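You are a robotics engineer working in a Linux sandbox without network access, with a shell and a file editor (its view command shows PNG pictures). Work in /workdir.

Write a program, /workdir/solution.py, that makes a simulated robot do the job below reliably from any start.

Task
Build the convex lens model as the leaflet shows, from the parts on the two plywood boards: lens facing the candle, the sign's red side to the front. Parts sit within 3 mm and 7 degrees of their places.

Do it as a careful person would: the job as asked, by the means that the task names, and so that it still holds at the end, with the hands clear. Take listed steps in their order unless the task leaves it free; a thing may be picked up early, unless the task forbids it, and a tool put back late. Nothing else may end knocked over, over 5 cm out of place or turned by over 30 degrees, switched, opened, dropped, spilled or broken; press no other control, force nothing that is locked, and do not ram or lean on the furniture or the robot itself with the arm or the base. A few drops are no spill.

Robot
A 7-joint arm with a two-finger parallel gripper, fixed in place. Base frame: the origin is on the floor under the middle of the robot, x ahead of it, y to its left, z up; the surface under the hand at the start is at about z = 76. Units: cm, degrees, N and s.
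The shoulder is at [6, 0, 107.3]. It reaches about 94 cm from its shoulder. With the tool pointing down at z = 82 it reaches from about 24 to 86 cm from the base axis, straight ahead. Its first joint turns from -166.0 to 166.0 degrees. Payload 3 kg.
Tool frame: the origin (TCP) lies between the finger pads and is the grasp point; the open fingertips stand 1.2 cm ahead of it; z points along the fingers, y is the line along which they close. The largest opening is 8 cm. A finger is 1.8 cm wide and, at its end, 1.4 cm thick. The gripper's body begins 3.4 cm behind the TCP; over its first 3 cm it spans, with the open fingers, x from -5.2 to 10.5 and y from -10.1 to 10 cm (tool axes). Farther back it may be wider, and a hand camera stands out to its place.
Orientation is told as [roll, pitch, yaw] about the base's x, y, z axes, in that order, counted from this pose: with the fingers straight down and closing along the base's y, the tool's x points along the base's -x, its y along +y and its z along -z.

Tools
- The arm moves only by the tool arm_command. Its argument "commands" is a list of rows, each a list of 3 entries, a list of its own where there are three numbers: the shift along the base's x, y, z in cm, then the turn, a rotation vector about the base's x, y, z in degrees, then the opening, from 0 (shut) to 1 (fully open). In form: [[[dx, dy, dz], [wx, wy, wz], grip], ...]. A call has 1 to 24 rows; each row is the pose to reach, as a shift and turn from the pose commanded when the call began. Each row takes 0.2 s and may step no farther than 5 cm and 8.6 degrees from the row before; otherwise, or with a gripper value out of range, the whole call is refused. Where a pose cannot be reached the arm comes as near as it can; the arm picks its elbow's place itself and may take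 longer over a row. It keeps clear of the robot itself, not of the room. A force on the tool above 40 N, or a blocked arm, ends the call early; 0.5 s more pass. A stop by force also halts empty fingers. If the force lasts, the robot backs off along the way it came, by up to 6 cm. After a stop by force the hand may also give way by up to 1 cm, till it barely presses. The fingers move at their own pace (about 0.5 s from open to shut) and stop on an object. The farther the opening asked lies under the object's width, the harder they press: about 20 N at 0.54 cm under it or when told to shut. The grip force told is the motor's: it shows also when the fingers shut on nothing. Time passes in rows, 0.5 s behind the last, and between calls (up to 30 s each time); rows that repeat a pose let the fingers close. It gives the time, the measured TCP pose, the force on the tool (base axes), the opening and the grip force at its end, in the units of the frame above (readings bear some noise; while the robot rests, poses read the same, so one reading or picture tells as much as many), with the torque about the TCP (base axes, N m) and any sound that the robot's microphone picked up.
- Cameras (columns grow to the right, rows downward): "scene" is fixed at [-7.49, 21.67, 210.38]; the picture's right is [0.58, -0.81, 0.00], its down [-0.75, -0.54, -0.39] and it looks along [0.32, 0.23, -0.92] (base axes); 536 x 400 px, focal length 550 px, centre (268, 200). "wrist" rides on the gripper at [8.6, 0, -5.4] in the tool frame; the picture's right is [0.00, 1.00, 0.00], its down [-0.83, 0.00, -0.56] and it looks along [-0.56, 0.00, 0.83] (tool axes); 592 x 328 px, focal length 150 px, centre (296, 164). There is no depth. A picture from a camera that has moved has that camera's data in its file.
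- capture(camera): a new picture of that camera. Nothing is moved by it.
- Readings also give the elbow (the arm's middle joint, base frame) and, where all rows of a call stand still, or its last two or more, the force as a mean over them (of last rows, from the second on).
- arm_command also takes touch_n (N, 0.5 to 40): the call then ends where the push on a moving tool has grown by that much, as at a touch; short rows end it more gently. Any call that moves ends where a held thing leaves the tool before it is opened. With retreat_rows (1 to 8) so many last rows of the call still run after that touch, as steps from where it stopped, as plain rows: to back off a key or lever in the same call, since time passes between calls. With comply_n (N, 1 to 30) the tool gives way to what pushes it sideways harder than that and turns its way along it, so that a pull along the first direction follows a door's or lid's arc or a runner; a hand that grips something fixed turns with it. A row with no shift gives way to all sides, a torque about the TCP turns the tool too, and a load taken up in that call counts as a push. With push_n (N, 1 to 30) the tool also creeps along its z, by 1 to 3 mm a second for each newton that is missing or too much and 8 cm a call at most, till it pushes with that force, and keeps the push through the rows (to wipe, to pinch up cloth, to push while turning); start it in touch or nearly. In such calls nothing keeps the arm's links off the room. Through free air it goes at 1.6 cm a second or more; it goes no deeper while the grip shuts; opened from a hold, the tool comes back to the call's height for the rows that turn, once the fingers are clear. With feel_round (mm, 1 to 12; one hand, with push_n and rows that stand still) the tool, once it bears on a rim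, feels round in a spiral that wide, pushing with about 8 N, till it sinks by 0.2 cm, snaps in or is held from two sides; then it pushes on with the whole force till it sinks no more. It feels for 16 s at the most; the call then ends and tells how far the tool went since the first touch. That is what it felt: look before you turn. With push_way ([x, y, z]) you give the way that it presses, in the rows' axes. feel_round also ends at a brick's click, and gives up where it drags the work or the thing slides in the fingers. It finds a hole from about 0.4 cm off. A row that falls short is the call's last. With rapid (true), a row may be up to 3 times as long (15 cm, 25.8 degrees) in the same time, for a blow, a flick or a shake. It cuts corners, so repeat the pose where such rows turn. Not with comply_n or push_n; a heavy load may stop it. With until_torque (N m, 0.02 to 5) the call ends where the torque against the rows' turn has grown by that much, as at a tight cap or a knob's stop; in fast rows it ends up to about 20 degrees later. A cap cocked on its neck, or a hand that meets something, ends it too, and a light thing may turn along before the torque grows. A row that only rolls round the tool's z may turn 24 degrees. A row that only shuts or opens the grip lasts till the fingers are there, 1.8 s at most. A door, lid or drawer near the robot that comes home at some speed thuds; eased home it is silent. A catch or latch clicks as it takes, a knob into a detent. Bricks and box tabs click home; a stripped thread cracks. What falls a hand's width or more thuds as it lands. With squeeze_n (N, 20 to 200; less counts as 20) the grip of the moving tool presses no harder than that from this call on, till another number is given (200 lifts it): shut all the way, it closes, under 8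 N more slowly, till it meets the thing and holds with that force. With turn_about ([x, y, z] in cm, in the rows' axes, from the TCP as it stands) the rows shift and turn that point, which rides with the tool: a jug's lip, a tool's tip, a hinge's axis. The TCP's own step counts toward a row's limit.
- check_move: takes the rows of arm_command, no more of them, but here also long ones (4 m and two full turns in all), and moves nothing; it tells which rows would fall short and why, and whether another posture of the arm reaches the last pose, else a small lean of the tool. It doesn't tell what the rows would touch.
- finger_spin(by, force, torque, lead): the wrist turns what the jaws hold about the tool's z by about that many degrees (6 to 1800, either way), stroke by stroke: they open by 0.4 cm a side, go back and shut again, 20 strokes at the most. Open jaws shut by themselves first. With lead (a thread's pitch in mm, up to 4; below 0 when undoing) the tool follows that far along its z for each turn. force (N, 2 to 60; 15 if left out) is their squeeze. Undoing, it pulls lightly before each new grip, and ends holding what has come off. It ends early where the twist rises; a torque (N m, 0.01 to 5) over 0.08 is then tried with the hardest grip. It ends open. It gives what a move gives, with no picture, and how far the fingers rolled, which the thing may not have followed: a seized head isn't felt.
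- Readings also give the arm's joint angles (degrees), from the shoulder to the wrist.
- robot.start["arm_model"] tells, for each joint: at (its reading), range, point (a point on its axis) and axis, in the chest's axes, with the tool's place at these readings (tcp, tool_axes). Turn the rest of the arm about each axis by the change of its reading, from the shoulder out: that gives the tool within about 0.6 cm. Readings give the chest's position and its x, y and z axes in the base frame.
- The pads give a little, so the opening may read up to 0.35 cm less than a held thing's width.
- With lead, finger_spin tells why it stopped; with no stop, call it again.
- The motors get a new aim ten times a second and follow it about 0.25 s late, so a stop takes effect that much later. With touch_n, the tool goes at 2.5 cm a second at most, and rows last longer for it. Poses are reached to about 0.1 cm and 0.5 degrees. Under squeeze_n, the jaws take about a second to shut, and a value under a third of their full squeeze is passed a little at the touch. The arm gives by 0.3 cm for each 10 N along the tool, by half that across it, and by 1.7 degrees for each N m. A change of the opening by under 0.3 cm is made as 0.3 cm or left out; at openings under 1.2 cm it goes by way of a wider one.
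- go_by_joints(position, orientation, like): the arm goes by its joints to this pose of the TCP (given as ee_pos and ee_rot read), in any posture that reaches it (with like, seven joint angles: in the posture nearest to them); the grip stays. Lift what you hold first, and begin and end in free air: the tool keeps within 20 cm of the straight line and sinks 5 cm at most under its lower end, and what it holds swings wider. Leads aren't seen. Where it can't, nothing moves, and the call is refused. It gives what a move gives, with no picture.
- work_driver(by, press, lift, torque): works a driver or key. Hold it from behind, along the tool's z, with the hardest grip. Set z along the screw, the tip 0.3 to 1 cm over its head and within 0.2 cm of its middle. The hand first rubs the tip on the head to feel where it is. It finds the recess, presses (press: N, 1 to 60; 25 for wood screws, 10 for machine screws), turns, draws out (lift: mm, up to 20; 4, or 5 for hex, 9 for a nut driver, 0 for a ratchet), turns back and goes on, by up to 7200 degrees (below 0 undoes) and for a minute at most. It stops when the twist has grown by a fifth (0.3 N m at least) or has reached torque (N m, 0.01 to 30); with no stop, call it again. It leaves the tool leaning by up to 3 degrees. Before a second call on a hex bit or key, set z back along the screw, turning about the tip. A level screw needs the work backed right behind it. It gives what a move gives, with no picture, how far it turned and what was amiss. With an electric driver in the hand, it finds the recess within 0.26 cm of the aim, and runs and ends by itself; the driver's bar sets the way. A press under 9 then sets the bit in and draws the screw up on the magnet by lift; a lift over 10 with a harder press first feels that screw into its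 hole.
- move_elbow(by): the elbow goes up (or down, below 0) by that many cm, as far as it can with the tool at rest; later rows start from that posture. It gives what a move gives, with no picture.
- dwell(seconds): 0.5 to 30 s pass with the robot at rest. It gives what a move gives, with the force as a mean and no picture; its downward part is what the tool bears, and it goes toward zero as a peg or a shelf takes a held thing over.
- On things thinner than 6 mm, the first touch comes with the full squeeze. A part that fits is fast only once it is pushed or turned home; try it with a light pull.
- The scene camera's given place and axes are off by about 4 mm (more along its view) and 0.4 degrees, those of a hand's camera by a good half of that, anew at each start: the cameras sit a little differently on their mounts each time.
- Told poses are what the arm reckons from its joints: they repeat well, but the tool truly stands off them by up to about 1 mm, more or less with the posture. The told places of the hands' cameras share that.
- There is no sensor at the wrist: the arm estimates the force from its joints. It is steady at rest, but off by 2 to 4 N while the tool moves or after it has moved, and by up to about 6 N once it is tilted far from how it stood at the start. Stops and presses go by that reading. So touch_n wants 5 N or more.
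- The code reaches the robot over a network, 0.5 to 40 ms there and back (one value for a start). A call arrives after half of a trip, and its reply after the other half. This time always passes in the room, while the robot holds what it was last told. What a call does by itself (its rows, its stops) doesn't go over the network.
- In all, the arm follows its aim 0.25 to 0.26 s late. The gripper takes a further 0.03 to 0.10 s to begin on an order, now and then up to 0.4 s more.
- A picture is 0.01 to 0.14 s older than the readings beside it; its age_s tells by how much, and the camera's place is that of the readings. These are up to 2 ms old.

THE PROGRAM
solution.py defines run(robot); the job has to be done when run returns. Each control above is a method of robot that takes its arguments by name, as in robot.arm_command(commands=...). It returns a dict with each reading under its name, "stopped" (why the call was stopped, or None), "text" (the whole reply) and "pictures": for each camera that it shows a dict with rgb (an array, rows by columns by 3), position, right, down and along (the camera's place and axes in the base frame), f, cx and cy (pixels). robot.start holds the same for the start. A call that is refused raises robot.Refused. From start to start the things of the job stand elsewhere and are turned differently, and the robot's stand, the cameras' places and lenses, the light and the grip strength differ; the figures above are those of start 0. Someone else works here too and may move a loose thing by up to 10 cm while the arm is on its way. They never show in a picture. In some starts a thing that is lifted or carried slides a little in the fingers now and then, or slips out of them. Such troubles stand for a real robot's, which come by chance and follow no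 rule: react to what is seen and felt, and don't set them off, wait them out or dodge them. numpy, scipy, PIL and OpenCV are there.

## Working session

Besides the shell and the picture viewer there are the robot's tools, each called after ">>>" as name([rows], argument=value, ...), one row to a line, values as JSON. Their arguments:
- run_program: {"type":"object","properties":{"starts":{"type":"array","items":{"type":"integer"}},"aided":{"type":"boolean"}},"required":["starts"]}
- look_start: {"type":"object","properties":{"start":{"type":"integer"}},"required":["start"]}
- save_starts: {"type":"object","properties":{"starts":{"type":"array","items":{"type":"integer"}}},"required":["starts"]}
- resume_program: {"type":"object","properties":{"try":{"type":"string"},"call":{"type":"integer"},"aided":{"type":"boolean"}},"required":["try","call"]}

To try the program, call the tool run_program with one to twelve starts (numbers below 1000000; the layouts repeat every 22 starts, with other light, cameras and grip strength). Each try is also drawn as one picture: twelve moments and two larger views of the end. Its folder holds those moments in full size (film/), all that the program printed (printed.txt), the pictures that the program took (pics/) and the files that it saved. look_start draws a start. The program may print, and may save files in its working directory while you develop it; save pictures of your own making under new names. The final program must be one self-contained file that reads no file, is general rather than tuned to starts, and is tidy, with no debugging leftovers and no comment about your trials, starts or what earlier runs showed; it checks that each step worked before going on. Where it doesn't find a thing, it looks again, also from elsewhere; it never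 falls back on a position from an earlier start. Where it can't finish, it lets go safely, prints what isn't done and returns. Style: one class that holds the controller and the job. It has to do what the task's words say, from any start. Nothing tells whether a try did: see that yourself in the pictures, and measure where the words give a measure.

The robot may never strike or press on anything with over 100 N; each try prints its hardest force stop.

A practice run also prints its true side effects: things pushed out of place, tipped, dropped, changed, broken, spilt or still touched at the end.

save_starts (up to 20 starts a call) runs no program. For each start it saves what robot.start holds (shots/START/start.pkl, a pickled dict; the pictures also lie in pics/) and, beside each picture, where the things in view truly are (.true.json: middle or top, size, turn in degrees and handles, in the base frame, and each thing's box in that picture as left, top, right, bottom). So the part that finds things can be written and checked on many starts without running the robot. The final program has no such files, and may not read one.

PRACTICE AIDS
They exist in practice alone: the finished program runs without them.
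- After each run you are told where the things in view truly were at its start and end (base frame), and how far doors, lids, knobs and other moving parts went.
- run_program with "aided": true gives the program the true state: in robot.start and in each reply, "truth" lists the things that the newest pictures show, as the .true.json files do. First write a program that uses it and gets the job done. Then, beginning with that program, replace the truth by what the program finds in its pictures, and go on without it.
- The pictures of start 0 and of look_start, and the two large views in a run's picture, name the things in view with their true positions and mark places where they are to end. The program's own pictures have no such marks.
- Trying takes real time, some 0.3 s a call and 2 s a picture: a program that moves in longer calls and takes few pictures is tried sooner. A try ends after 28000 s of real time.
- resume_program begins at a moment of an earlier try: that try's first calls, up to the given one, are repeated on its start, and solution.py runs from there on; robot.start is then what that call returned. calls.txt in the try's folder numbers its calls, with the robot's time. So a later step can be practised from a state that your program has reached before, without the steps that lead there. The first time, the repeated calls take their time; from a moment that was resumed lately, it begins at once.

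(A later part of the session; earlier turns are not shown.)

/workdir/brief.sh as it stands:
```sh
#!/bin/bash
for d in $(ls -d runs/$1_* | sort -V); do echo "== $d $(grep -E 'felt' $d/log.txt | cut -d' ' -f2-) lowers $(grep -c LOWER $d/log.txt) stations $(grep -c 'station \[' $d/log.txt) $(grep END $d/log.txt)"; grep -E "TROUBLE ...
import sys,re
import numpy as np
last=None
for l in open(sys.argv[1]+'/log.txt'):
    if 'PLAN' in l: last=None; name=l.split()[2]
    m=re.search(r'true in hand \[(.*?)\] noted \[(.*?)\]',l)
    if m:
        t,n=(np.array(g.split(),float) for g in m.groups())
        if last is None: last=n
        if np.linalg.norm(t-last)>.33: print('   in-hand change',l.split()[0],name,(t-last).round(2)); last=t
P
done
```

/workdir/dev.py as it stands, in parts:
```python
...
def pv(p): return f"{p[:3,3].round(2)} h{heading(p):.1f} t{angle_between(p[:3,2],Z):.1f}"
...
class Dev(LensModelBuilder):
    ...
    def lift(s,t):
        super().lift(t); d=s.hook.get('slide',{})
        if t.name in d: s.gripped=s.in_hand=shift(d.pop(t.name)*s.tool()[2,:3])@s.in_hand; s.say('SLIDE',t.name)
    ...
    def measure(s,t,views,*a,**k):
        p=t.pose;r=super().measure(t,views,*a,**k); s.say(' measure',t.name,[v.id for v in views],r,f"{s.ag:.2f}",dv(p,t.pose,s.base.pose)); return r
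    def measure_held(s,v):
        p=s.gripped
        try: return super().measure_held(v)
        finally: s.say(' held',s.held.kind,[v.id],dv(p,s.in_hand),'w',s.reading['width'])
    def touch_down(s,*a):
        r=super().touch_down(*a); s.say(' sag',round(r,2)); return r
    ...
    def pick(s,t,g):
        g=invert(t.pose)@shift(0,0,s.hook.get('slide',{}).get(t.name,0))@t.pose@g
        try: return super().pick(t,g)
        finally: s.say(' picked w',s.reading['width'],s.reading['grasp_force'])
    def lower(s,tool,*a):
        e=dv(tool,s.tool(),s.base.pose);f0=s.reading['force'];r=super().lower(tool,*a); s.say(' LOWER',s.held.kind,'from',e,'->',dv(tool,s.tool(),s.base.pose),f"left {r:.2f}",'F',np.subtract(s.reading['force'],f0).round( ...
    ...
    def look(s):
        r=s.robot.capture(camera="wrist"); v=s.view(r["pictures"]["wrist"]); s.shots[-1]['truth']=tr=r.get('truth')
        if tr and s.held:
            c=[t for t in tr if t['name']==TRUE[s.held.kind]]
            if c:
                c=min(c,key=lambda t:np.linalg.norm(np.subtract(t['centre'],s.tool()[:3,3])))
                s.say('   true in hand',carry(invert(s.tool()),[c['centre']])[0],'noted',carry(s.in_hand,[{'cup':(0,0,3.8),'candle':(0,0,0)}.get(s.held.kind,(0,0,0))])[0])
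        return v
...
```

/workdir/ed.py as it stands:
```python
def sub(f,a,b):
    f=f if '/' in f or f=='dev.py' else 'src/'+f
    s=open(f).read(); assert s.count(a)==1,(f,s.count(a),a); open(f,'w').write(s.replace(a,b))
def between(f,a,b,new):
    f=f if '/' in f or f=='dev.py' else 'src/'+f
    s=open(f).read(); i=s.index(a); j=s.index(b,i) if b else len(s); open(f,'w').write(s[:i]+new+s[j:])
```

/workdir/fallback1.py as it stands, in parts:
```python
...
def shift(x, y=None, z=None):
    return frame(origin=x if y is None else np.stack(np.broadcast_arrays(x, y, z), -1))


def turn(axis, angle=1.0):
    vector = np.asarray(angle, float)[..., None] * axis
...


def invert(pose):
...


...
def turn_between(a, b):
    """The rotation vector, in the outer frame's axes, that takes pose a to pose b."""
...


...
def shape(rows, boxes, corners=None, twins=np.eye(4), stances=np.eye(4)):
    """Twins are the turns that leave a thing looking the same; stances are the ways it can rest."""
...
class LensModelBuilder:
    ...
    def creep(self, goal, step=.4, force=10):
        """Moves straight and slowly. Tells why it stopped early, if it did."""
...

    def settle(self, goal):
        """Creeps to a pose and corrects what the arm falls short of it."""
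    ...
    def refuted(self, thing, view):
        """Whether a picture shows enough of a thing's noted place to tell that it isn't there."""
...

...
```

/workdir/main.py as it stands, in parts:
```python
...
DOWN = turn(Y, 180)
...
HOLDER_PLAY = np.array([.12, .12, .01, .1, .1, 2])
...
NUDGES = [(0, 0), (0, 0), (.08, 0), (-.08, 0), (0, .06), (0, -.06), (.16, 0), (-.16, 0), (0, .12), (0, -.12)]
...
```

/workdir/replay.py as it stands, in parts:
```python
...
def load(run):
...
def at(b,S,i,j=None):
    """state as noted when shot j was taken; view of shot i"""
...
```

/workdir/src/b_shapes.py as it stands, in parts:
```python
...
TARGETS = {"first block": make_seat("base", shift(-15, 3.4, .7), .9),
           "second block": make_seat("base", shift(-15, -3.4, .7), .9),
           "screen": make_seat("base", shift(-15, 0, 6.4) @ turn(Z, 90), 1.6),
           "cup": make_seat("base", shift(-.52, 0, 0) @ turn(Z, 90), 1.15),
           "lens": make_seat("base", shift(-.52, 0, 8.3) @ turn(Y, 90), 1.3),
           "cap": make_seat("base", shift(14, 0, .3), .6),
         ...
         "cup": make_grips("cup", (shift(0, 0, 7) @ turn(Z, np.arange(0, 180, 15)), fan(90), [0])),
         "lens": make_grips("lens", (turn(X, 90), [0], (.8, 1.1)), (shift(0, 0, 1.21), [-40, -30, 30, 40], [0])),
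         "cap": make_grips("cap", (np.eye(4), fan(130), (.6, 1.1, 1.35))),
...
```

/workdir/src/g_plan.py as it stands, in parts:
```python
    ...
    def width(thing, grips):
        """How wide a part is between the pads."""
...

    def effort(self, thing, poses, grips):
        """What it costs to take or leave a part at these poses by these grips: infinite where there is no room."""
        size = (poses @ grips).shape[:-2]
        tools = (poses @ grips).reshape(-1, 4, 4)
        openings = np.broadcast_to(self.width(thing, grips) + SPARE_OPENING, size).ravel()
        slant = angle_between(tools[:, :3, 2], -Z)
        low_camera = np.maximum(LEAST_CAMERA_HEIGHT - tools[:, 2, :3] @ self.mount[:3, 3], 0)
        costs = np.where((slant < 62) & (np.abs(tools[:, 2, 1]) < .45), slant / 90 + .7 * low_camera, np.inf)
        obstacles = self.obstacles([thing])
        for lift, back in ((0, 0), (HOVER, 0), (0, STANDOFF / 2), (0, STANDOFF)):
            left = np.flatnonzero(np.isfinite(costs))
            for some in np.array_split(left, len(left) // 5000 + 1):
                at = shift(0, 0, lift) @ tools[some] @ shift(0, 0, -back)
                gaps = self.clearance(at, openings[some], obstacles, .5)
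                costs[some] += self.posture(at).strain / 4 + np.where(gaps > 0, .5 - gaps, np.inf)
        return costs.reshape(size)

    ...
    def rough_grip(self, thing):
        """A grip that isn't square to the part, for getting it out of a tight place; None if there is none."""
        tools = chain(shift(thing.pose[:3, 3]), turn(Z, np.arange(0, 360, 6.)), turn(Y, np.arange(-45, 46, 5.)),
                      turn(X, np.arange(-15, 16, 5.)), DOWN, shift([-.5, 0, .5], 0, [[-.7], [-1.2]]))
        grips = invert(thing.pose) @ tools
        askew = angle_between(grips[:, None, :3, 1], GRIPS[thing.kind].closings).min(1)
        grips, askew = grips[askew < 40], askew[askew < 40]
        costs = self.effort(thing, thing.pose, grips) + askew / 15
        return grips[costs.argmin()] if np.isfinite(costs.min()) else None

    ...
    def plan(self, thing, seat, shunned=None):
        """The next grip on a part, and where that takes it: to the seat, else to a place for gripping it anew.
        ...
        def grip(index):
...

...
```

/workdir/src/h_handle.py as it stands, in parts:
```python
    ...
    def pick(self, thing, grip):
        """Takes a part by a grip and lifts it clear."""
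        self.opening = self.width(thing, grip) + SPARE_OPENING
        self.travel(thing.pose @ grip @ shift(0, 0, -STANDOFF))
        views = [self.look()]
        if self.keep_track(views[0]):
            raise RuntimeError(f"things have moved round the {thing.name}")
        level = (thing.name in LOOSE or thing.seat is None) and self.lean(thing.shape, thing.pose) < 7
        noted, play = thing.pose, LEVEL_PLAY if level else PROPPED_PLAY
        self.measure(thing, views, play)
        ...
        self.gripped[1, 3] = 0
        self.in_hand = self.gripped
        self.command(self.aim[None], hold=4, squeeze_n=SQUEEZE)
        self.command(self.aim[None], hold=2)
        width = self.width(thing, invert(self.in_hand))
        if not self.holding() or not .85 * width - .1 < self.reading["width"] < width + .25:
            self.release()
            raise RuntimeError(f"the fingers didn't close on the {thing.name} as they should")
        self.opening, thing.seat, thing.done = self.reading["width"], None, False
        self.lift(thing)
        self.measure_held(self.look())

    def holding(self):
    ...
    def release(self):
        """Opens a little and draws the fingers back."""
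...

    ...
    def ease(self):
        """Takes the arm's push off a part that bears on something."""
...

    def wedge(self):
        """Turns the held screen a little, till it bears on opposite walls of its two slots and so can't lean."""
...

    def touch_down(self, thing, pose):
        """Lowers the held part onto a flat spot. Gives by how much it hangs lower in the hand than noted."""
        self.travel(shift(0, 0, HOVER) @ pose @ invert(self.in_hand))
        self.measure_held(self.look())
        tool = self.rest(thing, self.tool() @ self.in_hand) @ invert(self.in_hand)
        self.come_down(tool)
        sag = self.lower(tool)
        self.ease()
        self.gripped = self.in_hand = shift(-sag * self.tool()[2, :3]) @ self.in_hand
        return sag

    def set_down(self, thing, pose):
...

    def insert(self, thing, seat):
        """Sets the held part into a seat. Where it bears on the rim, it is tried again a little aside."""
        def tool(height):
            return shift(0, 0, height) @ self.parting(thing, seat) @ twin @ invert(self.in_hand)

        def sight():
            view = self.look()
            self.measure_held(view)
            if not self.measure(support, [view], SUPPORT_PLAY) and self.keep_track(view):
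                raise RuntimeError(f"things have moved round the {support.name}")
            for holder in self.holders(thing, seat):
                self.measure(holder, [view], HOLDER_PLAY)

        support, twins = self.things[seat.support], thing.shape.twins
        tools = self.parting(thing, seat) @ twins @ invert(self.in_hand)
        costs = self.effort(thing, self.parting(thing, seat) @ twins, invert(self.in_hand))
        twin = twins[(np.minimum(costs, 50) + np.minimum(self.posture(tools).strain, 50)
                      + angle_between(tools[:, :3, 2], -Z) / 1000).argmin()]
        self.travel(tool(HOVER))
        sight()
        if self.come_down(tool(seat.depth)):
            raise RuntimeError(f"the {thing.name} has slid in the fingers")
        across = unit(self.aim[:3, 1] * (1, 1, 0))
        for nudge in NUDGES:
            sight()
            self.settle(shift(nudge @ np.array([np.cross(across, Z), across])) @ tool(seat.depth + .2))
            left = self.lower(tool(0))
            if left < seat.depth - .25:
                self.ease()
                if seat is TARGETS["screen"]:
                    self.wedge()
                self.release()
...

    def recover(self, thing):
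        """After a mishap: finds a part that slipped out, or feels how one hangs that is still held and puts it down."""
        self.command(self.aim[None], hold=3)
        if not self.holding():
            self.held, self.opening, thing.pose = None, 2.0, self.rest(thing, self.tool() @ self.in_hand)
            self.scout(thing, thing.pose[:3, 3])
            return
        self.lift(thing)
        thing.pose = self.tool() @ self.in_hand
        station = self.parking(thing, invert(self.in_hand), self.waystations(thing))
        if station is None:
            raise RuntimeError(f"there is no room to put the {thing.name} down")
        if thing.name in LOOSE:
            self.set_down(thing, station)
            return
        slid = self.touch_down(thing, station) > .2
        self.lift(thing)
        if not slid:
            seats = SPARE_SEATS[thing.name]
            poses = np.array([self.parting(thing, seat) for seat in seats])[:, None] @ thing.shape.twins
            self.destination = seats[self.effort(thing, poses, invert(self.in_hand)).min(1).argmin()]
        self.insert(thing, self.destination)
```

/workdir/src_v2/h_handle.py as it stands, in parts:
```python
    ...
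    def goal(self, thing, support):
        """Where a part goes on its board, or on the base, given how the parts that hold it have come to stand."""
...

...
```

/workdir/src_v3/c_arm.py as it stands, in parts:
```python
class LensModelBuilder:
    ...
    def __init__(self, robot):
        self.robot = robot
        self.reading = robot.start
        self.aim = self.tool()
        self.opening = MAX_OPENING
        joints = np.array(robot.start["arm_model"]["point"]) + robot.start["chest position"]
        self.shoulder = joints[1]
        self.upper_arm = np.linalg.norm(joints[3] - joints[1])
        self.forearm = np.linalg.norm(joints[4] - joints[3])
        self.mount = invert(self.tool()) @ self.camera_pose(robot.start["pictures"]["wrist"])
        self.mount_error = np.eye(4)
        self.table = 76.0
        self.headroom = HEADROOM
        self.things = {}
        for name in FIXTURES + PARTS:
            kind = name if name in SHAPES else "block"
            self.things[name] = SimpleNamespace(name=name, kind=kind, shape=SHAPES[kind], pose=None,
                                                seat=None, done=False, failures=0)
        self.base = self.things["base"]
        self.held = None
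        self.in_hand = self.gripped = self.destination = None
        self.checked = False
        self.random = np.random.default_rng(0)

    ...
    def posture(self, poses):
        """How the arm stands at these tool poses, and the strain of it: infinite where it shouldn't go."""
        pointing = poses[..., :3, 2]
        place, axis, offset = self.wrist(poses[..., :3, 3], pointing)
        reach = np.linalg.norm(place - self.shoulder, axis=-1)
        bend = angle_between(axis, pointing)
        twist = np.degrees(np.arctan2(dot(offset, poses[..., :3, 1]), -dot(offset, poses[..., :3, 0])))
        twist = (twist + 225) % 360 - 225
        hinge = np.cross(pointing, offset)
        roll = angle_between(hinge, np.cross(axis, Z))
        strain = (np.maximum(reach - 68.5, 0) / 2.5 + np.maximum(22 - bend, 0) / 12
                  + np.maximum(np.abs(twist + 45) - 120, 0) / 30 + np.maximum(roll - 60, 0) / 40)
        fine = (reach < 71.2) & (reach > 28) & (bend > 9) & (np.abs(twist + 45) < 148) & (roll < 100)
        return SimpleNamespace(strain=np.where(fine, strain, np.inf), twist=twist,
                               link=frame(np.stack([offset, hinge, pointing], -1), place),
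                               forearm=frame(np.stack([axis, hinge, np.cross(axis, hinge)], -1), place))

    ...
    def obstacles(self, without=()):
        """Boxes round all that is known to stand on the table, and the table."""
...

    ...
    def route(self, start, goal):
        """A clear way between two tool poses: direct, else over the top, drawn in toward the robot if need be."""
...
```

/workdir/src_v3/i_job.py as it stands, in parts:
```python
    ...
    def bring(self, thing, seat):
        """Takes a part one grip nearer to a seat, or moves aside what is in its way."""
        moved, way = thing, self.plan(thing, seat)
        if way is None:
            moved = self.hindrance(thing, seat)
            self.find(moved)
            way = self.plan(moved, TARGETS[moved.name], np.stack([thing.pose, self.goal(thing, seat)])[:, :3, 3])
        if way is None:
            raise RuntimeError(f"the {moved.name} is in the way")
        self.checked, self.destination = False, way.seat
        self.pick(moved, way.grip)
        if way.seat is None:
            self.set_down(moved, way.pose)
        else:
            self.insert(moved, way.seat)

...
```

```bash
cd /workdir && cp -r src src_v4 && cat > e1.py <<'E'
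from ed import *
sub('src/b_shapes.py','(turn(X, 90), [0], (.8, 1.1))','(turn(X, 90), [0, -5, 5], (.8, 1.1))')
sub('src/c_arm.py','''        strain = (np.maximum(reach - 68.5, 0) / 2.5 + np.maximum(22 - bend, 0) / 12
''','''        strain = (np.maximum(reach - 68.5, 0) / 2.5 + 30 * np.maximum(reach - 71.2, 0) + np.maximum(22 - bend, 0) / 12
''')
sub('src/c_arm.py','(reach < 71.2)','(reach < 71.6)')
sub('src/c_arm.py','''        self.checked = False
''','''        self.felt = self.checked = False
''')
sub('src/g_plan.py','''        obstacles = self.obstacles([thing])
''','''        obstacles, daring = self.obstacles([thing]), min(.04 * thing.failures, .15)
''')
sub('src/g_plan.py','''np.where(gaps > 0, .5 - gaps, np.inf)''','''np.where(gaps > -daring, .5 - gaps - 40 * np.minimum(gaps, 0), np.inf)''')
sub('src/g_plan.py','''turn(Y, np.arange(-45, 46, 5.)),
                      turn(X, np.arange(-15, 16, 5.)), DOWN, shift([-.5, 0, .5], 0, [[-.7], [-1.2]]))''','''turn(Y, np.arange(-55, 56, 5.)),
                      turn(X, np.arange(-15, 16, 5.)), DOWN, shift([-.5, 0, .5], 0, [[-.7], [-1.2], [-1.6]]))''')
sub('src/g_plan.py','''costs = self.effort(thing, thing.pose, grips) + askew / 15''','''costs = self.effort(thing, thing.pose, grips) + askew / 15 + np.linalg.norm(grips[:, :3, 3], axis=1) ** 2''')
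E
python3 e1.py && ./build.sh && cat > t24.py <<'E'
from replay import *
b,S=load('031_start111'); at(b,S,18); t=b.things['first block']
t0=time.time(); w=b.plan(t,TARGETS[t.name]); print(time.time()-t0,w and (pv(t.pose@w.grip),w.grip[:3,3],w.seat,pv(w.pose),b.posture(t.pose@w.grip).strain))
b.opening=b.width(t,w.grip)+1.2; print(b.route(b.aim,t.pose@w.grip@shift(0,0,-4)) is not None)
b,S=load('031_start112'); at(b,S,68); t=b.things['lens'];w=b.plan(t,TARGETS[t.name]); print(pv(t.pose@w.grip))
E
python3 t24.py
```

```text
5.291026830673218 ('[ 1.71 87.44 78.43] h60.0 t135.0', array([-1.13,  0.9 , -0.68]), None, '[21.64 50.08 79.63] h30.0 t90.0', array(1.07))
True
[52.06 39.41 79.86] h-139.3 t145.0
```

```bash
cd /workdir && for d in runs/029_* runs/031_*; do awk -v d=$d '/PLAN/{n=$3} /measure (first|second|cup|cap)/ && $0 !~ /\[[0-9]+, / && (n=="screen"||n=="lens"||n=="candle") {for(i=1;i<=NF;i++) if($i=="True"||$i=="False"){ s=s" "substr($3,1,3)substr($(i+1),2)}} END{print substr(d,6), s}' $d/log.txt | cut -c1-330; done
```

```text
029_start12  fir.49 sec.78 fir.56 sec.80 cup.83 cup.85 cap.84 cap.80
029_start15  fir.55 sec.69 fir.35 sec.71 fir.69 sec.68 fir.39 sec.72 cup.81 cup.81 cap.87 cap.79
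029_start17  fir.80 sec.66 fir.70 sec.54 cup.71 cup.64 cap.75 cap.74
029_start18  fir.67 sec.00 fir.76 sec.00 fir.73 sec.30 fir.75 sec.28 cup.82 cup.76 cup.82 cup.76 cap.81 cap.81
029_start2  fir.60 sec.79 fir.67 sec.85
029_start5  fir.26 sec.54 fir.47 sec.55
029_start6  fir.62 sec.31 fir.58 sec.33 cup.78 cup.64 cap.82 cap.80 fir.56 sec.21 fir.66 sec.49
031_start110  fir.48 sec.68 fir.58 sec.70 cup.66 cup.77 cap.65 cap.79
031_start111 
031_start112  fir.39 sec.76 fir.47 sec.72 fir.36 sec.81 fir.54 sec.84 cup.84 cup.81 cap.90 cap.87
031_start113  fir.30 sec.84 fir.37 sec.87 cup.91 cup.91 cap.87 cap.82
031_start114  fir.74 sec.63 fir.75 sec.67 fir.74 sec.63 fir.82 sec.56 fir.79 sec.54 fir.76 sec.83 fir.73 sec.66 fir.71 sec.74 cup.88 cup.91 cap.81 cap.86
031_start115  fir.56 sec.75 fir.73 sec.75 fir.58 sec.79 fir.65 sec.82 fir.83 sec.79 fir.77 sec.57 cup.74 cup.91 cap.81 cap.79
031_start116  fir.78 sec.65 fir.77 sec.59 cup.87 cup.89 cap.77 cap.82
031_start117  fir.84 sec.63 fir.80 sec.60 cup.87 cup.83 cap.85 cap.81
031_start118  fir.40 sec.74 fir.68 sec.84 cup.88 cup.84 cap.79 cap.82
031_start119  fir.22 sec.56 fir.56 sec.44 fir.55 sec.56 fir.67 sec.65 fir.61 sec.64 fir.57 sec.43 fir.61 sec.65 fir.61 sec.63 fir.62 sec.63 fir.41 sec.65 fir.49 sec.62 fir.50 sec.62 fir.34 sec.65 fir.38 sec.61 fir.20 sec.62 fir.37 sec.18 fir.29 sec.44 fir.36 sec.31
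031_start120  fir.73 sec.77 fir.60 sec.82 cup.78 cup.83 cup.81 cup.84 cap.84 cap.70
031_start121  fir.81 sec.52 fir.82 sec.63 cup.65 cup.89 cap.85 cap.74
```

```bash
cd /workdir && cat > e2.py <<'E'
from ed import *
f='src/h_handle.py'
sub(f,'''        """Takes a part by a grip and lifts it clear."""''','''        """Takes hold of a part by a grip."""''')
sub(f,'''        self.opening, thing.seat, thing.done = self.reading["width"], None, False
        self.lift(thing)
        self.measure_held(self.look())
''','''        self.opening, self.felt, thing.seat, thing.done = self.reading["width"], False, None, False
''')
sub(f,'''        self.gripped = self.in_hand = shift(-sag * self.tool()[2, :3]) @ self.in_hand
''','''        self.gripped = self.in_hand = shift(-sag * self.tool()[2, :3]) @ self.in_hand
        self.felt = True
''')
sub(f,'''    def insert(self, thing, seat):
''','''    def leave(self, thing, seat):
        """Lets go of a part that is down in its seat."""
        self.ease()
        if seat is TARGETS["screen"]:
            self.wedge()
        self.release()
        thing.seat = seat

    def straighten(self, thing, seat):
        """Sets the held part upright and to the middle of its seat, without drawing it out."""
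        tools = self.goal(thing, seat) @ thing.shape.twins @ invert(self.in_hand)
        tool = tools[np.linalg.norm(turn_between(self.aim, tools), axis=1).argmin()]
        self.creep(shift(0, 0, .2) @ self.aim, .1)
        self.settle(shift(0, 0, .2) @ tool)
        self.lower(tool)
        self.leave(thing, seat)

    def insert(self, thing, seat):
''')
sub(f,'''            for holder in self.holders(thing, seat):
                self.measure(holder, [view], HOLDER_PLAY)

        support, twins = self.things[seat.support], thing.shape.twins
''','''            for holder in holders:
                if not self.measure(holder, [view], HOLDER_PLAY) and self.refuted(holder, view):
                    holder.done = False
                    raise RuntimeError(f"the {holder.name} has left its place")

        support, holders, twins = self.things[seat.support], self.holders(thing, seat), thing.shape.twins
''')
i=open(f).read(); a=i.index("        for nudge in NUDGES:"); b=i.index("    def recover")
open(f,'w').write(i[:a]+'''        # A part that has slid down seems to bear on the rim when it is in; nudging it then would upset loose holders.
        for nudge in NUDGES[:6 if self.felt else 2] if holders else NUDGES:
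            sight()
            self.settle(shift(nudge @ np.array([np.cross(across, Z), across])) @ tool(seat.depth + .2))
            left = self.lower(tool(0))
            if left < (.45 * seat.depth if self.felt else seat.depth - .25):
                self.leave(thing, seat)
                return
            self.creep(shift(0, 0, .5) @ self.tool())
            if left > seat.depth + .2:
                break
        self.settle(tool(left + .5))
        raise RuntimeError(f"the {thing.name} doesn't go into its place")

'''+i[b:])
sub(f,'''        slid = self.touch_down(thing, station) > .2
        self.lift(thing)
        if not slid:
''','''        felt, holders = self.felt, self.holders(thing, self.destination)
        slid = self.touch_down(thing, station) > .2
        self.lift(thing)
        if (felt and not slid) or not all(holder.done for holder in holders):
            for holder in holders:
                holder.done = False
''')
f='src/i_job.py'
sub(f,'''        self.pick(moved, way.grip)
        if way.seat is None:
''','''        sunk = moved.seat is way.seat is TARGETS["screen"] and moved.pose[2, 3] < way.pose[2, 3] + .15
        self.pick(moved, way.grip)
        if sunk:
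            self.straighten(moved, way.seat)
            return
        self.lift(moved)
        self.measure_held(self.look())
        if way.seat is None:
''')
E
python3 e2.py && ./build.sh && python3 -c "import dev" && echo '{"1001":{"slide":{"screen":1.5}},"1005":{"slide":{"lens":1.2,"candle":1.5}}}' > hooks.json; grep -n "def lift" -A4 dev.py; cat solution.py
```

```text
24:    def lift(s,t):
25-        super().lift(t); d=s.hook.get('slide',{})
26-        if t.name in d: s.gripped=s.in_hand=shift(d.pop(t.name)*s.tool()[2,:3])@s.in_hand; s.say('SLIDE',t.name)
27-    def scout(s,t,p):
28-        try: return super().scout(t,p)
import sys; sys.path.insert(0,'/workdir')
from dev import run
```

>>> run_program(starts=[111,119,1001,1005,1002,1003,1004,1006,1007,1008,1009,1010], aided=true)

```text
start 111: the program ran to its end; ended at 924 s after 453 calls; force stops 0; side effects: none; picture: runs/032_start111/film.png
truly, at the start (base frame, cm): lens model base middle [29.6, 45.8, 77.8], turned -48.0 degrees; slotted block middle [6.4, 84.6, 77.2], turned 97.0 degrees; slotted block middle [18.2, 70.1, 77.2], turned -58.0 degrees; white screen board middle [11.2, 72.0, 82.1], turned -66.0 degrees; red title sign middle [6.3, 69.9, 78.9], turned -66.0 degrees; slit paper cup middle [60.9, 16.9, 80.8], turned -163.0 degrees; round glass lens middle [45.4, 23.4, 78.9], turned -135.0 degrees; green bottle cap middle [48.4, 19.9, 78.5], turned -105.0 degrees; yellow candle middle [51.3, 16.6, 80.0], turned 135.0 degrees; screen parts board middle [5.9, 69.7, 76.8], turned -66.0 degrees
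truly, at the end (base frame, cm): lens model base middle [29.6, 45.8, 77.8], turned -48.0 degrees; slotted block middle [22.1, 59.3, 79.1], turned -47.0 degrees; slotted block middle [17.1, 54.7, 79.1], turned -47.0 degrees; white screen board middle [19.7, 57.0, 84.8], turned 43.0 degrees; red title sign middle [30.3, 37.6, 79.8], turned -48.0 degrees; slit paper cup middle [29.4, 46.3, 82.2], turned -138.0 degrees; round glass lens middle [29.3, 46.2, 86.7], turned 43.0 degrees; green bottle cap middle [38.9, 35.4, 78.7], turned -16.0 degrees; yellow candle middle [38.9, 35.3, 81.7], turned -63.0 degrees
truly, parts that move: lighter trigger slides from 0 (shut) to 8 (open) mm: -0 at the start, -0 to -0 on the way, -0 at the end; matchbox tray slides from 0 (shut) to 98 (open) mm: 0 at the start, 0 to 0 on the way, 0 at the end
The model is built.

start 119: the program ran to its end; ended at 772 s after 377 calls; force stops 0; side effects: none; picture: runs/032_start119/film.png
truly, at the start (base frame, cm): lens model base middle [42.3, 53.5, 77.8], turned -46.0 degrees; slotted block middle [13.4, 82.4, 79.2], turned -73.0 degrees; slotted block middle [17.4, 67.3, 79.2], turned -41.0 degrees; white screen board middle [24.0, 82.2, 82.1], turned -53.0 degrees; red title sign middle [19.7, 79.0, 78.9], turned -53.0 degrees; slit paper cup middle [74.3, 27.0, 81.4], turned -80.0 degrees; round glass lens middle [58.8, 28.8, 78.9], turned -132.0 degrees; green bottle cap middle [55.4, 30.8, 78.5], turned 65.0 degrees; yellow candle middle [65.1, 22.3, 80.0], turned 138.0 degrees; lens parts board middle [64.7, 29.4, 76.8], turned -42.0 degrees
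truly, at the end (base frame, cm): lens model base middle [42.3, 53.5, 77.8], turned -46.0 degrees; slotted block middle [29.4, 61.8, 79.1], turned 135.0 degrees; slotted block middle [34.2, 66.6, 79.1], turned -45.0 degrees; white screen board middle [31.8, 64.2, 84.8], turned -136.0 degrees; red title sign middle [43.2, 45.3, 79.8], turned -46.0 degrees; slit paper cup middle [42.0, 53.8, 82.2], turned -136.0 degrees; round glass lens middle [41.9, 54.0, 86.7], turned 35.0 degrees; green bottle cap middle [52.0, 43.5, 78.7], turned 66.0 degrees; yellow candle middle [52.0, 43.6, 81.7], turned -73.0 degrees
truly, parts that move: lighter trigger slides from 0 (shut) to 8 (open) mm: -0 at the start, -0 to -0 on the way, -0 at the end
The model is built.

start 1001: the program ran to its end; ended at 650 s after 313 calls; force stops 0; side effects: none; picture: runs/032_start1001/film.png
truly, at the start (base frame, cm): lens model base middle [32.4, 49.2, 77.8], turned -52.0 degrees; slotted block middle [18.8, 68.2, 79.2], turned -25.0 degrees; slotted block middle [2.3, 75.7, 79.2], turned -27.0 degrees; white screen board middle [14.3, 76.3, 82.1], turned -41.0 degrees; red title sign middle [10.8, 72.3, 78.9], turned -41.0 degrees; slit paper cup middle [63.1, 30.6, 80.8], turned -159.0 degrees; round glass lens middle [48.2, 24.7, 78.9], turned -144.0 degrees; green bottle cap middle [55.7, 21.2, 78.5], turned 43.0 degrees; yellow candle middle [52.9, 17.0, 80.0], turned 126.0 degrees; screen parts board middle [10.5, 71.9, 76.8], turned -41.0 degrees
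truly, at the end (base frame, cm): lens model base middle [32.4, 49.2, 77.8], turned -52.0 degrees; slotted block middle [25.9, 63.2, 79.1], turned 129.0 degrees; slotted block middle [20.6, 59.0, 79.1], turned -51.0 degrees; white screen board middle [23.3, 61.1, 84.8], turned -142.0 degrees; red title sign middle [32.5, 40.9, 79.8], turned -52.0 degrees; slit paper cup middle [32.2, 49.6, 82.2], turned -142.0 degrees; round glass lens middle [32.1, 49.6, 86.7], turned -142.0 degrees; green bottle cap middle [41.0, 38.1, 78.7], turned -144.0 degrees; yellow candle middle [41.1, 38.2, 81.7], turned 42.0 degrees
truly, parts that move: lighter trigger slides from 0 (shut) to 8 (open) mm: -0 at the start, -0 to -0 on the way, -0 at the end; matchbox tray slides from 0 (shut) to 98 (open) mm: 0 at the start, 0 to 0 on the way, 0 at the end
The model is built.

start 1005: the program ran to its end; ended at 679 s after 361 calls; force stops 0; side effects: none; picture: runs/032_start1005/film.png
truly, at the start (base frame, cm): lens model base middle [40.5, 56.9, 77.8], turned -44.0 degrees; slotted block middle [8.9, 79.5, 79.2], turned -112.0 degrees; slotted block middle [18.4, 68.9, 79.2], turned -168.0 degrees; white screen board middle [20.1, 79.5, 82.1], turned -43.0 degrees; red title sign middle [16.5, 75.6, 78.9], turned -43.0 degrees; slit paper cup middle [61.5, 42.9, 81.4], turned 133.0 degrees; round glass lens middle [55.6, 32.5, 78.9], turned -133.0 degrees; green bottle cap middle [75.0, 34.5, 77.7], turned 81.0 degrees; yellow candle middle [61.8, 25.9, 80.0], turned 137.0 degrees; lens parts board middle [61.5, 32.9, 76.8], turned -43.0 degrees
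truly, at the end (base frame, cm): lens model base middle [40.5, 56.9, 77.8], turned -44.0 degrees; slotted block middle [27.4, 65.0, 79.1], turned -45.0 degrees; slotted block middle [32.1, 69.8, 79.1], turned -45.0 degrees; white screen board middle [29.8, 67.4, 84.8], turned 45.0 degrees; red title sign middle [16.5, 75.6, 78.9], turned -44.0 degrees; slit paper cup middle [40.2, 57.3, 82.2], turned 46.0 degrees; round glass lens middle [55.6, 32.5, 78.9], turned -136.0 degrees; green bottle cap middle [75.0, 34.5, 77.6], turned 81.0 degrees; yellow candle middle [61.7, 25.9, 80.0], turned 137.0 degrees
truly, parts that move: lighter trigger slides from 0 (shut) to 8 (open) mm: -0 at the start, -0 to -0 on the way, -0 at the end
Not in place: lens, cap, candle, sign

start 1002: the program ran to its end; ended at 703 s after 322 calls; force stops 0; side effects: none; picture: runs/032_start1002/film.png
truly, at the start (base frame, cm): lens model base middle [28.8, 51.6, 77.8], turned -44.0 degrees; slotted block middle [7.5, 65.7, 77.2], turned -37.0 degrees; slotted block middle [-0.3, 66.6, 79.2], turned -53.0 degrees; white screen board middle [4.7, 81.1, 82.1], turned -44.0 degrees; red title sign middle [1.0, 77.3, 78.9], turned -44.0 degrees; slit paper cup middle [50.7, 37.4, 81.4], turned 17.0 degrees; round glass lens middle [42.5, 27.3, 78.9], turned -129.0 degrees; green bottle cap middle [34.9, 24.0, 77.5], turned 137.0 degrees; yellow candle middle [49.0, 21.1, 80.0], turned 141.0 degrees
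truly, at the end (base frame, cm): lens model base middle [28.8, 51.6, 77.8], turned -44.0 degrees; slotted block middle [20.5, 64.5, 79.1], turned 135.0 degrees; slotted block middle [15.7, 59.7, 79.1], turned -45.0 degrees; white screen board middle [18.3, 61.9, 84.8], turned 45.0 degrees; red title sign middle [30.0, 43.4, 79.8], turned -44.0 degrees; slit paper cup middle [28.5, 51.9, 82.2], turned -135.0 degrees; round glass lens middle [28.6, 52.0, 86.7], turned 48.0 degrees; green bottle cap middle [38.9, 41.8, 78.7], turned -34.0 degrees; yellow candle middle [38.9, 41.9, 81.7], turned -171.0 degrees
truly, parts that move: lighter trigger slides from 0 (shut) to 8 (open) mm: -0 at the start, -0 to -0 on the way, -0 at the end; matchbox tray slides from 0 (shut) to 98 (open) mm: 0 at the start, 0 to 0 on the way, 0 at the end
The model is built.

start 1003: the program ran to its end; ended at 885 s after 429 calls; force stops 0; side effects: none; picture: runs/032_start1003/film.png
truly, at the start (base frame, cm): lens model base middle [32.3, 55.4, 77.8], turned -60.0 degrees; slotted block middle [10.5, 68.2, 79.2], turned -46.0 degrees; slotted block middle [17.5, 77.4, 77.2], turned 129.0 degrees; white screen board middle [9.0, 78.8, 82.1], turned -52.0 degrees; red title sign middle [4.8, 75.6, 78.9], turned -52.0 degrees; slit paper cup middle [60.4, 32.3, 81.4], turned 13.0 degrees; round glass lens middle [46.0, 27.6, 78.9], turned -127.0 degrees; green bottle cap middle [54.0, 25.4, 78.5], turned 145.0 degrees; yellow candle middle [52.8, 21.7, 80.0], turned 143.0 degrees
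truly, at the end (base frame, cm): lens model base middle [32.3, 55.4, 77.8], turned -60.0 degrees; slotted block middle [27.8, 70.1, 79.1], turned 121.0 degrees; slotted block middle [21.9, 66.7, 79.1], turned -59.0 degrees; white screen board middle [24.8, 68.4, 84.8], turned -150.0 degrees; red title sign middle [31.2, 47.2, 79.8], turned -60.0 degrees; slit paper cup middle [32.0, 55.7, 82.2], turned 30.0 degrees; round glass lens middle [32.0, 55.8, 86.7], turned 26.0 degrees; green bottle cap middle [39.1, 43.3, 78.7], turned -70.0 degrees; yellow candle middle [39.2, 43.2, 81.7], turned 88.0 degrees
truly, parts that move: lighter trigger slides from 0 (shut) to 8 (open) mm: -0 at the start, -0 to -0 on the way, -0 at the end
The model is built.

start 1004: the program ran to its end; ended at 633 s after 303 calls; force stops 0; side effects: none; picture: runs/032_start1004/film.png
truly, at the start (base frame, cm): lens model base middle [47.4, 57.4, 77.8], turned -34.0 degrees; slotted block middle [28.6, 73.4, 79.2], turned 132.0 degrees; slotted block middle [11.1, 79.5, 79.2], turned -111.0 degrees; white screen board middle [23.7, 81.3, 82.1], turned -39.0 degrees; red title sign middle [20.3, 77.2, 78.9], turned -39.0 degrees; slit paper cup middle [66.7, 37.7, 81.4], turned -62.0 degrees; round glass lens middle [58.3, 29.9, 78.9], turned -139.0 degrees; green bottle cap middle [70.1, 25.6, 78.5], turned -144.0 degrees; yellow candle middle [63.7, 22.7, 80.0], turned 131.0 degrees; lens parts board middle [64.2, 29.8, 76.8], turned -49.0 degrees
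truly, at the end (base frame, cm): lens model base middle [47.4, 57.4, 77.8], turned -34.0 degrees; slotted block middle [36.8, 68.6, 79.1], turned 147.0 degrees; slotted block middle [33.1, 62.9, 79.1], turned -33.0 degrees; white screen board middle [34.9, 65.8, 84.8], turned -123.0 degrees; red title sign middle [50.1, 49.5, 79.8], turned -34.0 degrees; slit paper cup middle [47.1, 57.7, 82.2], turned -125.0 degrees; round glass lens middle [47.1, 57.7, 86.7], turned 56.0 degrees; green bottle cap middle [59.0, 49.6, 78.7], turned 77.0 degrees; yellow candle middle [59.0, 49.7, 81.7], turned -104.0 degrees; lens parts board middle [64.2, 29.8, 76.8], turned -49.0 degrees
truly, parts that move: lighter trigger slides from 0 (shut) to 8 (open) mm: -0 at the start, -0 to -0 on the way, -0 at the end; matchbox tray slides from 0 (shut) to 98 (open) mm: 0 at the start, 0 to 0 on the way, 0 at the end
The model is built.

start 1006: the program ran to its end; ended at 618 s after 297 calls; force stops 0; side effects: none; picture: runs/032_start1006/film.png
truly, at the start (base frame, cm): lens model base middle [47.5, 50.7, 77.8], turned -40.0 degrees; slotted block middle [15.0, 75.0, 79.2], turned -156.0 degrees; slotted block middle [24.2, 70.1, 79.2], turned 74.0 degrees; white screen board middle [31.0, 77.7, 82.1], turned -45.0 degrees; red title sign middle [27.3, 74.0, 78.9], turned -45.0 degrees; slit paper cup middle [67.9, 34.4, 81.4], turned 24.0 degrees; round glass lens middle [63.4, 23.4, 78.9], turned -122.0 degrees; green bottle cap middle [72.1, 24.9, 78.5], turned -34.0 degrees; yellow candle middle [70.6, 18.0, 80.0], turned 148.0 degrees
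truly, at the end (base frame, cm): lens model base middle [47.5, 50.7, 77.8], turned -40.0 degrees; slotted block middle [38.2, 63.0, 79.1], turned -39.0 degrees; slotted block middle [33.9, 57.7, 79.1], turned 141.0 degrees; white screen board middle [36.1, 60.4, 84.8], turned -130.0 degrees; red title sign middle [49.3, 42.6, 79.8], turned -40.0 degrees; slit paper cup middle [47.1, 51.1, 82.2], turned 49.0 degrees; round glass lens middle [47.1, 51.0, 86.7], turned 54.0 degrees; green bottle cap middle [58.2, 41.7, 78.7], turned -21.0 degrees; yellow candle middle [58.2, 41.8, 81.7], turned 169.0 degrees
truly, parts that move: lighter trigger slides from 0 (shut) to 8 (open) mm: -0 at the start, -0 to -0 on the way, -0 at the end; matchbox tray slides from 0 (shut) to 98 (open) mm: 0 at the start, 0 to 0 on the way, 0 at the end
The model is built.

start 1007: the program ran to its end; ended at 693 s after 327 calls; force stops 0; side effects: none; picture: runs/032_start1007/film.png
truly, at the start (base frame, cm): lens model base middle [24.2, 48.6, 77.8], turned 149.0 degrees; slotted block middle [-6.7, 67.9, 77.2], turned 106.0 degrees; slotted block middle [1.1, 74.1, 79.2], turned 85.0 degrees; white screen board middle [8.5, 79.0, 82.1], turned -43.0 degrees; red title sign middle [4.9, 75.1, 78.9], turned -43.0 degrees; slit paper cup middle [49.1, 36.3, 81.4], turned -139.0 degrees; round glass lens middle [43.1, 28.7, 78.9], turned -136.0 degrees; green bottle cap middle [59.5, 27.7, 78.5], turned 52.0 degrees; yellow candle middle [48.8, 21.8, 80.0], turned 134.0 degrees; lens parts board middle [49.0, 28.8, 76.8], turned -46.0 degrees; lens model leaflet middle [58.3, 55.9, 90.8], turned -50.0 degrees
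truly, at the end (base frame, cm): lens model base middle [24.2, 48.6, 77.8], turned 149.0 degrees; slotted block middle [35.3, 38.0, 79.1], turned -32.0 degrees; slotted block middle [38.8, 43.8, 79.1], turned -32.0 degrees; white screen board middle [37.1, 40.9, 84.8], turned -122.0 degrees; red title sign middle [21.1, 56.3, 79.8], turned 149.0 degrees; slit paper cup middle [24.7, 48.4, 82.2], turned -121.0 degrees; round glass lens middle [24.6, 48.3, 86.7], turned 59.0 degrees; green bottle cap middle [12.2, 55.7, 78.7], turned 40.0 degrees; yellow candle middle [12.2, 55.7, 81.7], turned -97.0 degrees
truly, parts that move: lighter trigger slides from 0 (shut) to 8 (open) mm: -0 at the start, -0 to -0 on the way, -0 at the end; matchbox tray slides from 0 (shut) to 98 (open) mm: 0 at the start, 0 to 0 on the way, 0 at the end
The model is built.

start 1008: the program ran to its end; ended at 675 s after 311 calls; force stops 0; side effects: none; picture: runs/032_start1008/film.png
truly, at the start (base frame, cm): lens model base middle [44.3, 60.6, 77.8], turned -59.0 degrees; slotted block middle [7.5, 80.2, 79.2], turned -61.0 degrees; slotted block middle [24.7, 74.2, 79.2], turned -27.0 degrees; white screen board middle [23.8, 83.9, 82.1], turned -44.0 degrees; red title sign middle [20.1, 80.1, 78.9], turned -44.0 degrees; slit paper cup middle [65.5, 40.8, 81.4], turned -180.0 degrees; round glass lens middle [56.7, 33.5, 78.9], turned -140.0 degrees; green bottle cap middle [75.3, 35.6, 77.6], turned 132.0 degrees; yellow candle middle [62.0, 26.2, 80.0], turned 130.0 degrees; lens parts board middle [62.6, 33.3, 76.8], turned -50.0 degrees
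truly, at the end (base frame, cm): lens model base middle [44.3, 60.6, 77.8], turned -59.0 degrees; slotted block middle [33.7, 71.7, 79.1], turned -60.0 degrees; slotted block middle [39.6, 75.2, 79.1], turned -60.0 degrees; white screen board middle [36.6, 73.5, 84.8], turned -150.0 degrees; red title sign middle [43.3, 52.3, 79.8], turned -59.0 degrees; slit paper cup middle [44.0, 61.0, 82.2], turned -149.0 degrees; round glass lens middle [44.0, 61.0, 86.7], turned -149.0 degrees; green bottle cap middle [51.5, 48.6, 78.7], turned 165.0 degrees; yellow candle middle [51.5, 48.6, 81.7], turned 171.0 degrees; screen parts board middle [19.7, 79.6, 76.8], turned -44.0 degrees
truly, parts that move: lighter trigger slides from 0 (shut) to 8 (open) mm: -0 at the start, -0 to -0 on the way, -0 at the end; matchbox tray slides from 0 (shut) to 98 (open) mm: 0 at the start, 0 to 0 on the way, 0 at the end
The model is built.

start 1009: the program ran to its end; ended at 757 s after 376 calls; force stops 0; side effects: none; picture: runs/032_start1009/film.png
truly, at the start (base frame, cm): lens model base middle [30.4, 42.8, 77.8], turned -45.0 degrees; slotted block middle [1.6, 70.4, 79.2], turned 158.0 degrees; slotted block middle [-1.8, 59.7, 77.2], turned 80.0 degrees; white screen board middle [13.9, 69.9, 82.1], turned -45.0 degrees; red title sign middle [10.1, 66.2, 78.9], turned -45.0 degrees; slit paper cup middle [53.9, 30.0, 81.4], turned -62.0 degrees; round glass lens middle [46.9, 21.8, 78.9], turned -140.0 degrees; green bottle cap middle [57.5, 21.3, 78.5], turned -129.0 degrees; yellow candle middle [52.2, 14.5, 80.0], turned 130.0 degrees; lens parts board middle [52.8, 21.6, 76.8], turned -50.0 degrees
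truly, at the end (base frame, cm): lens model base middle [30.3, 42.8, 77.8], turned -45.0 degrees; slotted block middle [17.3, 51.0, 79.1], turned 136.0 degrees; slotted block middle [22.0, 55.8, 79.1], turned -43.0 degrees; white screen board middle [19.6, 53.4, 84.8], turned -134.0 degrees; red title sign middle [31.5, 34.7, 79.8], turned -45.0 degrees; slit paper cup middle [30.0, 43.1, 82.2], turned 45.0 degrees; round glass lens middle [29.9, 43.2, 86.7], turned -130.0 degrees; green bottle cap middle [40.4, 33.1, 78.7], turned 52.0 degrees; yellow candle middle [40.4, 33.1, 81.7], turned 65.0 degrees
truly, parts that move: lighter trigger slides from 0 (shut) to 8 (open) mm: -0 at the start, -0 to -0 on the way, -0 at the end; matchbox tray slides from 0 (shut) to 98 (open) mm: 0 at the start, 0 to 0 on the way, 0 at the end
The model is built.

start 1010: the program ran to its end; ended at 754 s after 377 calls; force stops 0; side effects: none; picture: runs/032_start1010/film.png
truly, at the start (base frame, cm): lens model base middle [58.4, 16.1, 77.8], turned -88.0 degrees; slotted block middle [53.6, 47.2, 79.2], turned -116.0 degrees; slotted block middle [61.1, 58.5, 77.2], turned 177.0 degrees; white screen board middle [63.2, 46.2, 82.1], turned -92.0 degrees; red title sign middle [57.9, 46.4, 78.9], turned -92.0 degrees; slit paper cup middle [63.7, -19.4, 81.4], turned -151.0 degrees; round glass lens middle [52.5, -11.0, 78.9], turned -176.0 degrees; green bottle cap middle [49.2, -16.1, 78.5], turned 48.0 degrees; yellow candle middle [52.6, -20.0, 80.0], turned 94.0 degrees; screen parts board middle [57.4, 46.4, 76.8], turned -92.0 degrees
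truly, at the end (base frame, cm): lens model base middle [58.4, 16.1, 77.8], turned -88.0 degrees; slotted block middle [54.5, 30.9, 79.1], turned 93.0 degrees; slotted block middle [61.3, 31.2, 79.1], turned -87.0 degrees; white screen board middle [58.0, 31.1, 84.8], turned -177.0 degrees; red title sign middle [53.7, 9.4, 79.8], turned -88.0 degrees; slit paper cup middle [58.4, 16.7, 82.2], turned -178.0 degrees; round glass lens middle [58.5, 16.6, 86.7], turned 7.0 degrees; green bottle cap middle [59.0, 2.1, 78.7], turned -2.0 degrees; yellow candle middle [59.0, 2.1, 81.7], turned -144.0 degrees
truly, parts that move: lighter trigger slides from 0 (shut) to 8 (open) mm: -0 at the start, -0 to -0 on the way, -0 at the end; matchbox tray slides from 0 (shut) to 98 (open) mm: 0 at the start, 0 to 0 on the way, 0 at the end
The model is built.
```

```bash
cd /workdir; python3 verdict.py 032; ./brief.sh 032 6 | cut -c1-130
```

```text
032_start111 ('924', '148') L 18 |  | redo sc  | ["the first block doesn't go into it"]  
032_start119 ('772', '115') L 14 | len 1.1mm t5 y0 | redo sc sc  | []  
032_start1001 ('650', '102') L 12 |  | redo  | ["the screen doesn't go into its pla"]  
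032_start1002 ('703', '123') L 9 | scr 2.9mm t3 y-1 | redo  | ['the arm stopped on its way: stoppe']  
032_start1003 ('885', '135') L 13 |  | redo sc sc sc le le  | []  
032_start1004 ('633', '102') L 9 |  | redo sc  | []  
032_start1005 ('679', '100') L 6 | len 302.2mm t0 y0, cap 275.7mm t41 y0, can 240.4mm t0 y0, sig 368.8mm t0 y0 | redo  | ["the first block doesn't go into it", "the fingers didn't close on the le", "the fingers didn't close on the le", "the fingers didn't close on the le"] NOT DONE 
032_start1006 ('618', '101') L 9 |  | redo le  | []  
032_start1007 ('693', '109') L 10 |  | redo si  | []  
032_start1008 ('675', '108') L 9 |  | redo  | []  
032_start1009 ('757', '125') L 15 | len 0.5mm t5 y0 | redo  | ["the first block doesn't go into it", 'the arm stopped on its way: stoppe']  
032_start1010 ('754', '116') L 12 | len 0.8mm t5 y0 | redo le le  | []  
== runs/032_start111 felt 78.44 seen 78.49 lowers 18 stations 3 924 END cpu 148 shots 126
289 TROUBLE the first block doesn't go into its place
557 INSPECT screen False [0.25 1.35] [-0.25  0.02 -0.01]
   in-hand change 276 first [-0.29  0.01  0.19]
== runs/032_start119 felt 78.44 seen 78.4 lowers 14 stations 1 772 END cpu 115 shots 109
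302 INSPECT screen False [0.22 2.17] [ 0.17  0.14 -0.  ]
338 INSPECT screen False [0.23 2.16] [ 0.07  0.22 -0.  ]
441 PLAN lens none
   in-hand change 526 lens [0.01 0.09 0.38]
== runs/032_start1001 felt 78.48 seen 78.34 lowers 12 stations 0 650 END cpu 102 shots 93
257 SLIDE screen
283 TROUBLE the screen doesn't go into its place
   in-hand change 257 screen [0.1  0.06 1.59]
== runs/032_start1002 felt 78.47 seen 78.7 lowers 9 stations 2 703 END cpu 123 shots 101
199 TROUBLE the arm stopped on its way: stopped in row 5: the held thing left the tool; the commanded pose is now the me
   in-hand change 251 second [ 0.05 -0.    0.37]
   in-hand change 374 cup [-0.03  0.03  0.45]
   in-hand change 426 lens [ 0.   -0.05  0.34]
   in-hand change 649 sign [-0.07  0.02  0.65]
== runs/032_start1003 felt 78.45 seen 78.49 lowers 13 stations 2 885 END cpu 135 shots 129
412 INSPECT screen False [0.21 1.7 ] [ 0.07 -0.2   0.  ]
740 INSPECT screen False [0.27 1.35] [-0.25 -0.12  0.01]
748 INSPECT screen False [0.22 0.95] [-0.17 -0.13 -0.  ]
810 INSPECT lens False [0.06 5.01] [-0.06  0.01 -0.  ]
816 INSPECT lens False [0.06 5.16] [-0.05 -0.03 -0.  ]
== runs/032_start1004 felt 78.45 seen 78.42 lowers 9 stations 0 633 END cpu 102 shots 92
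288 INSPECT screen False [0.25 1.83] [-0.22  0.1  -0.01]
== runs/032_start1005 felt 78.43 seen 78.54 lowers 6 stations 0 679 END cpu 100 shots 108
152 TROUBLE the first block doesn't go into its place
440 TROUBLE the fingers didn't close on the lens as they should
459 TROUBLE the fingers didn't close on the lens as they should
478 TROUBLE the fingers didn't close on the lens as they should
498 TROUBLE the fingers didn't close on the lens as they should
518 TROUBLE the fingers didn't close on the lens as they should
   in-hand change 138 first [-0.19  0.02  0.35]
   in-hand change 205 first [-0.08  0.02  0.33]
== runs/032_start1006 felt 78.42 seen 78.54 lowers 9 stations 0 618 END cpu 101 shots 95
390 INSPECT lens False [0.11 5.46] [ 0.07  0.09 -0.01]
== runs/032_start1007 felt 78.36 seen 78.18 lowers 10 stations 1 693 END cpu 109 shots 101
634 INSPECT sign False [0.59 7.43] [-0.22 -0.02  0.55]
== runs/032_start1008 felt 78.47 seen 78.52 lowers 9 stations 1 675 END cpu 108 shots 94
== runs/032_start1009 felt 78.38 seen 78.63 lowers 15 stations 1 757 END cpu 125 shots 110
226 TROUBLE the first block doesn't go into its place
232 TROUBLE the arm stopped on its way: stopped in row 5: the held thing left the tool; the commanded pose is now the me
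   in-hand change 208 first [ 0.11 -0.12  1.04]
== runs/032_start1010 felt 78.34 seen 78.33 lowers 12 stations 2 754 END cpu 116 shots 114
486 INSPECT lens False [0.22 0.64] [ 0.09  0.2  -0.02]
529 INSPECT lens False [0.09 7.37] [ 0.07  0.06 -0.01]
   in-hand change 649 candle [-0.05 -0.03  0.68]
```

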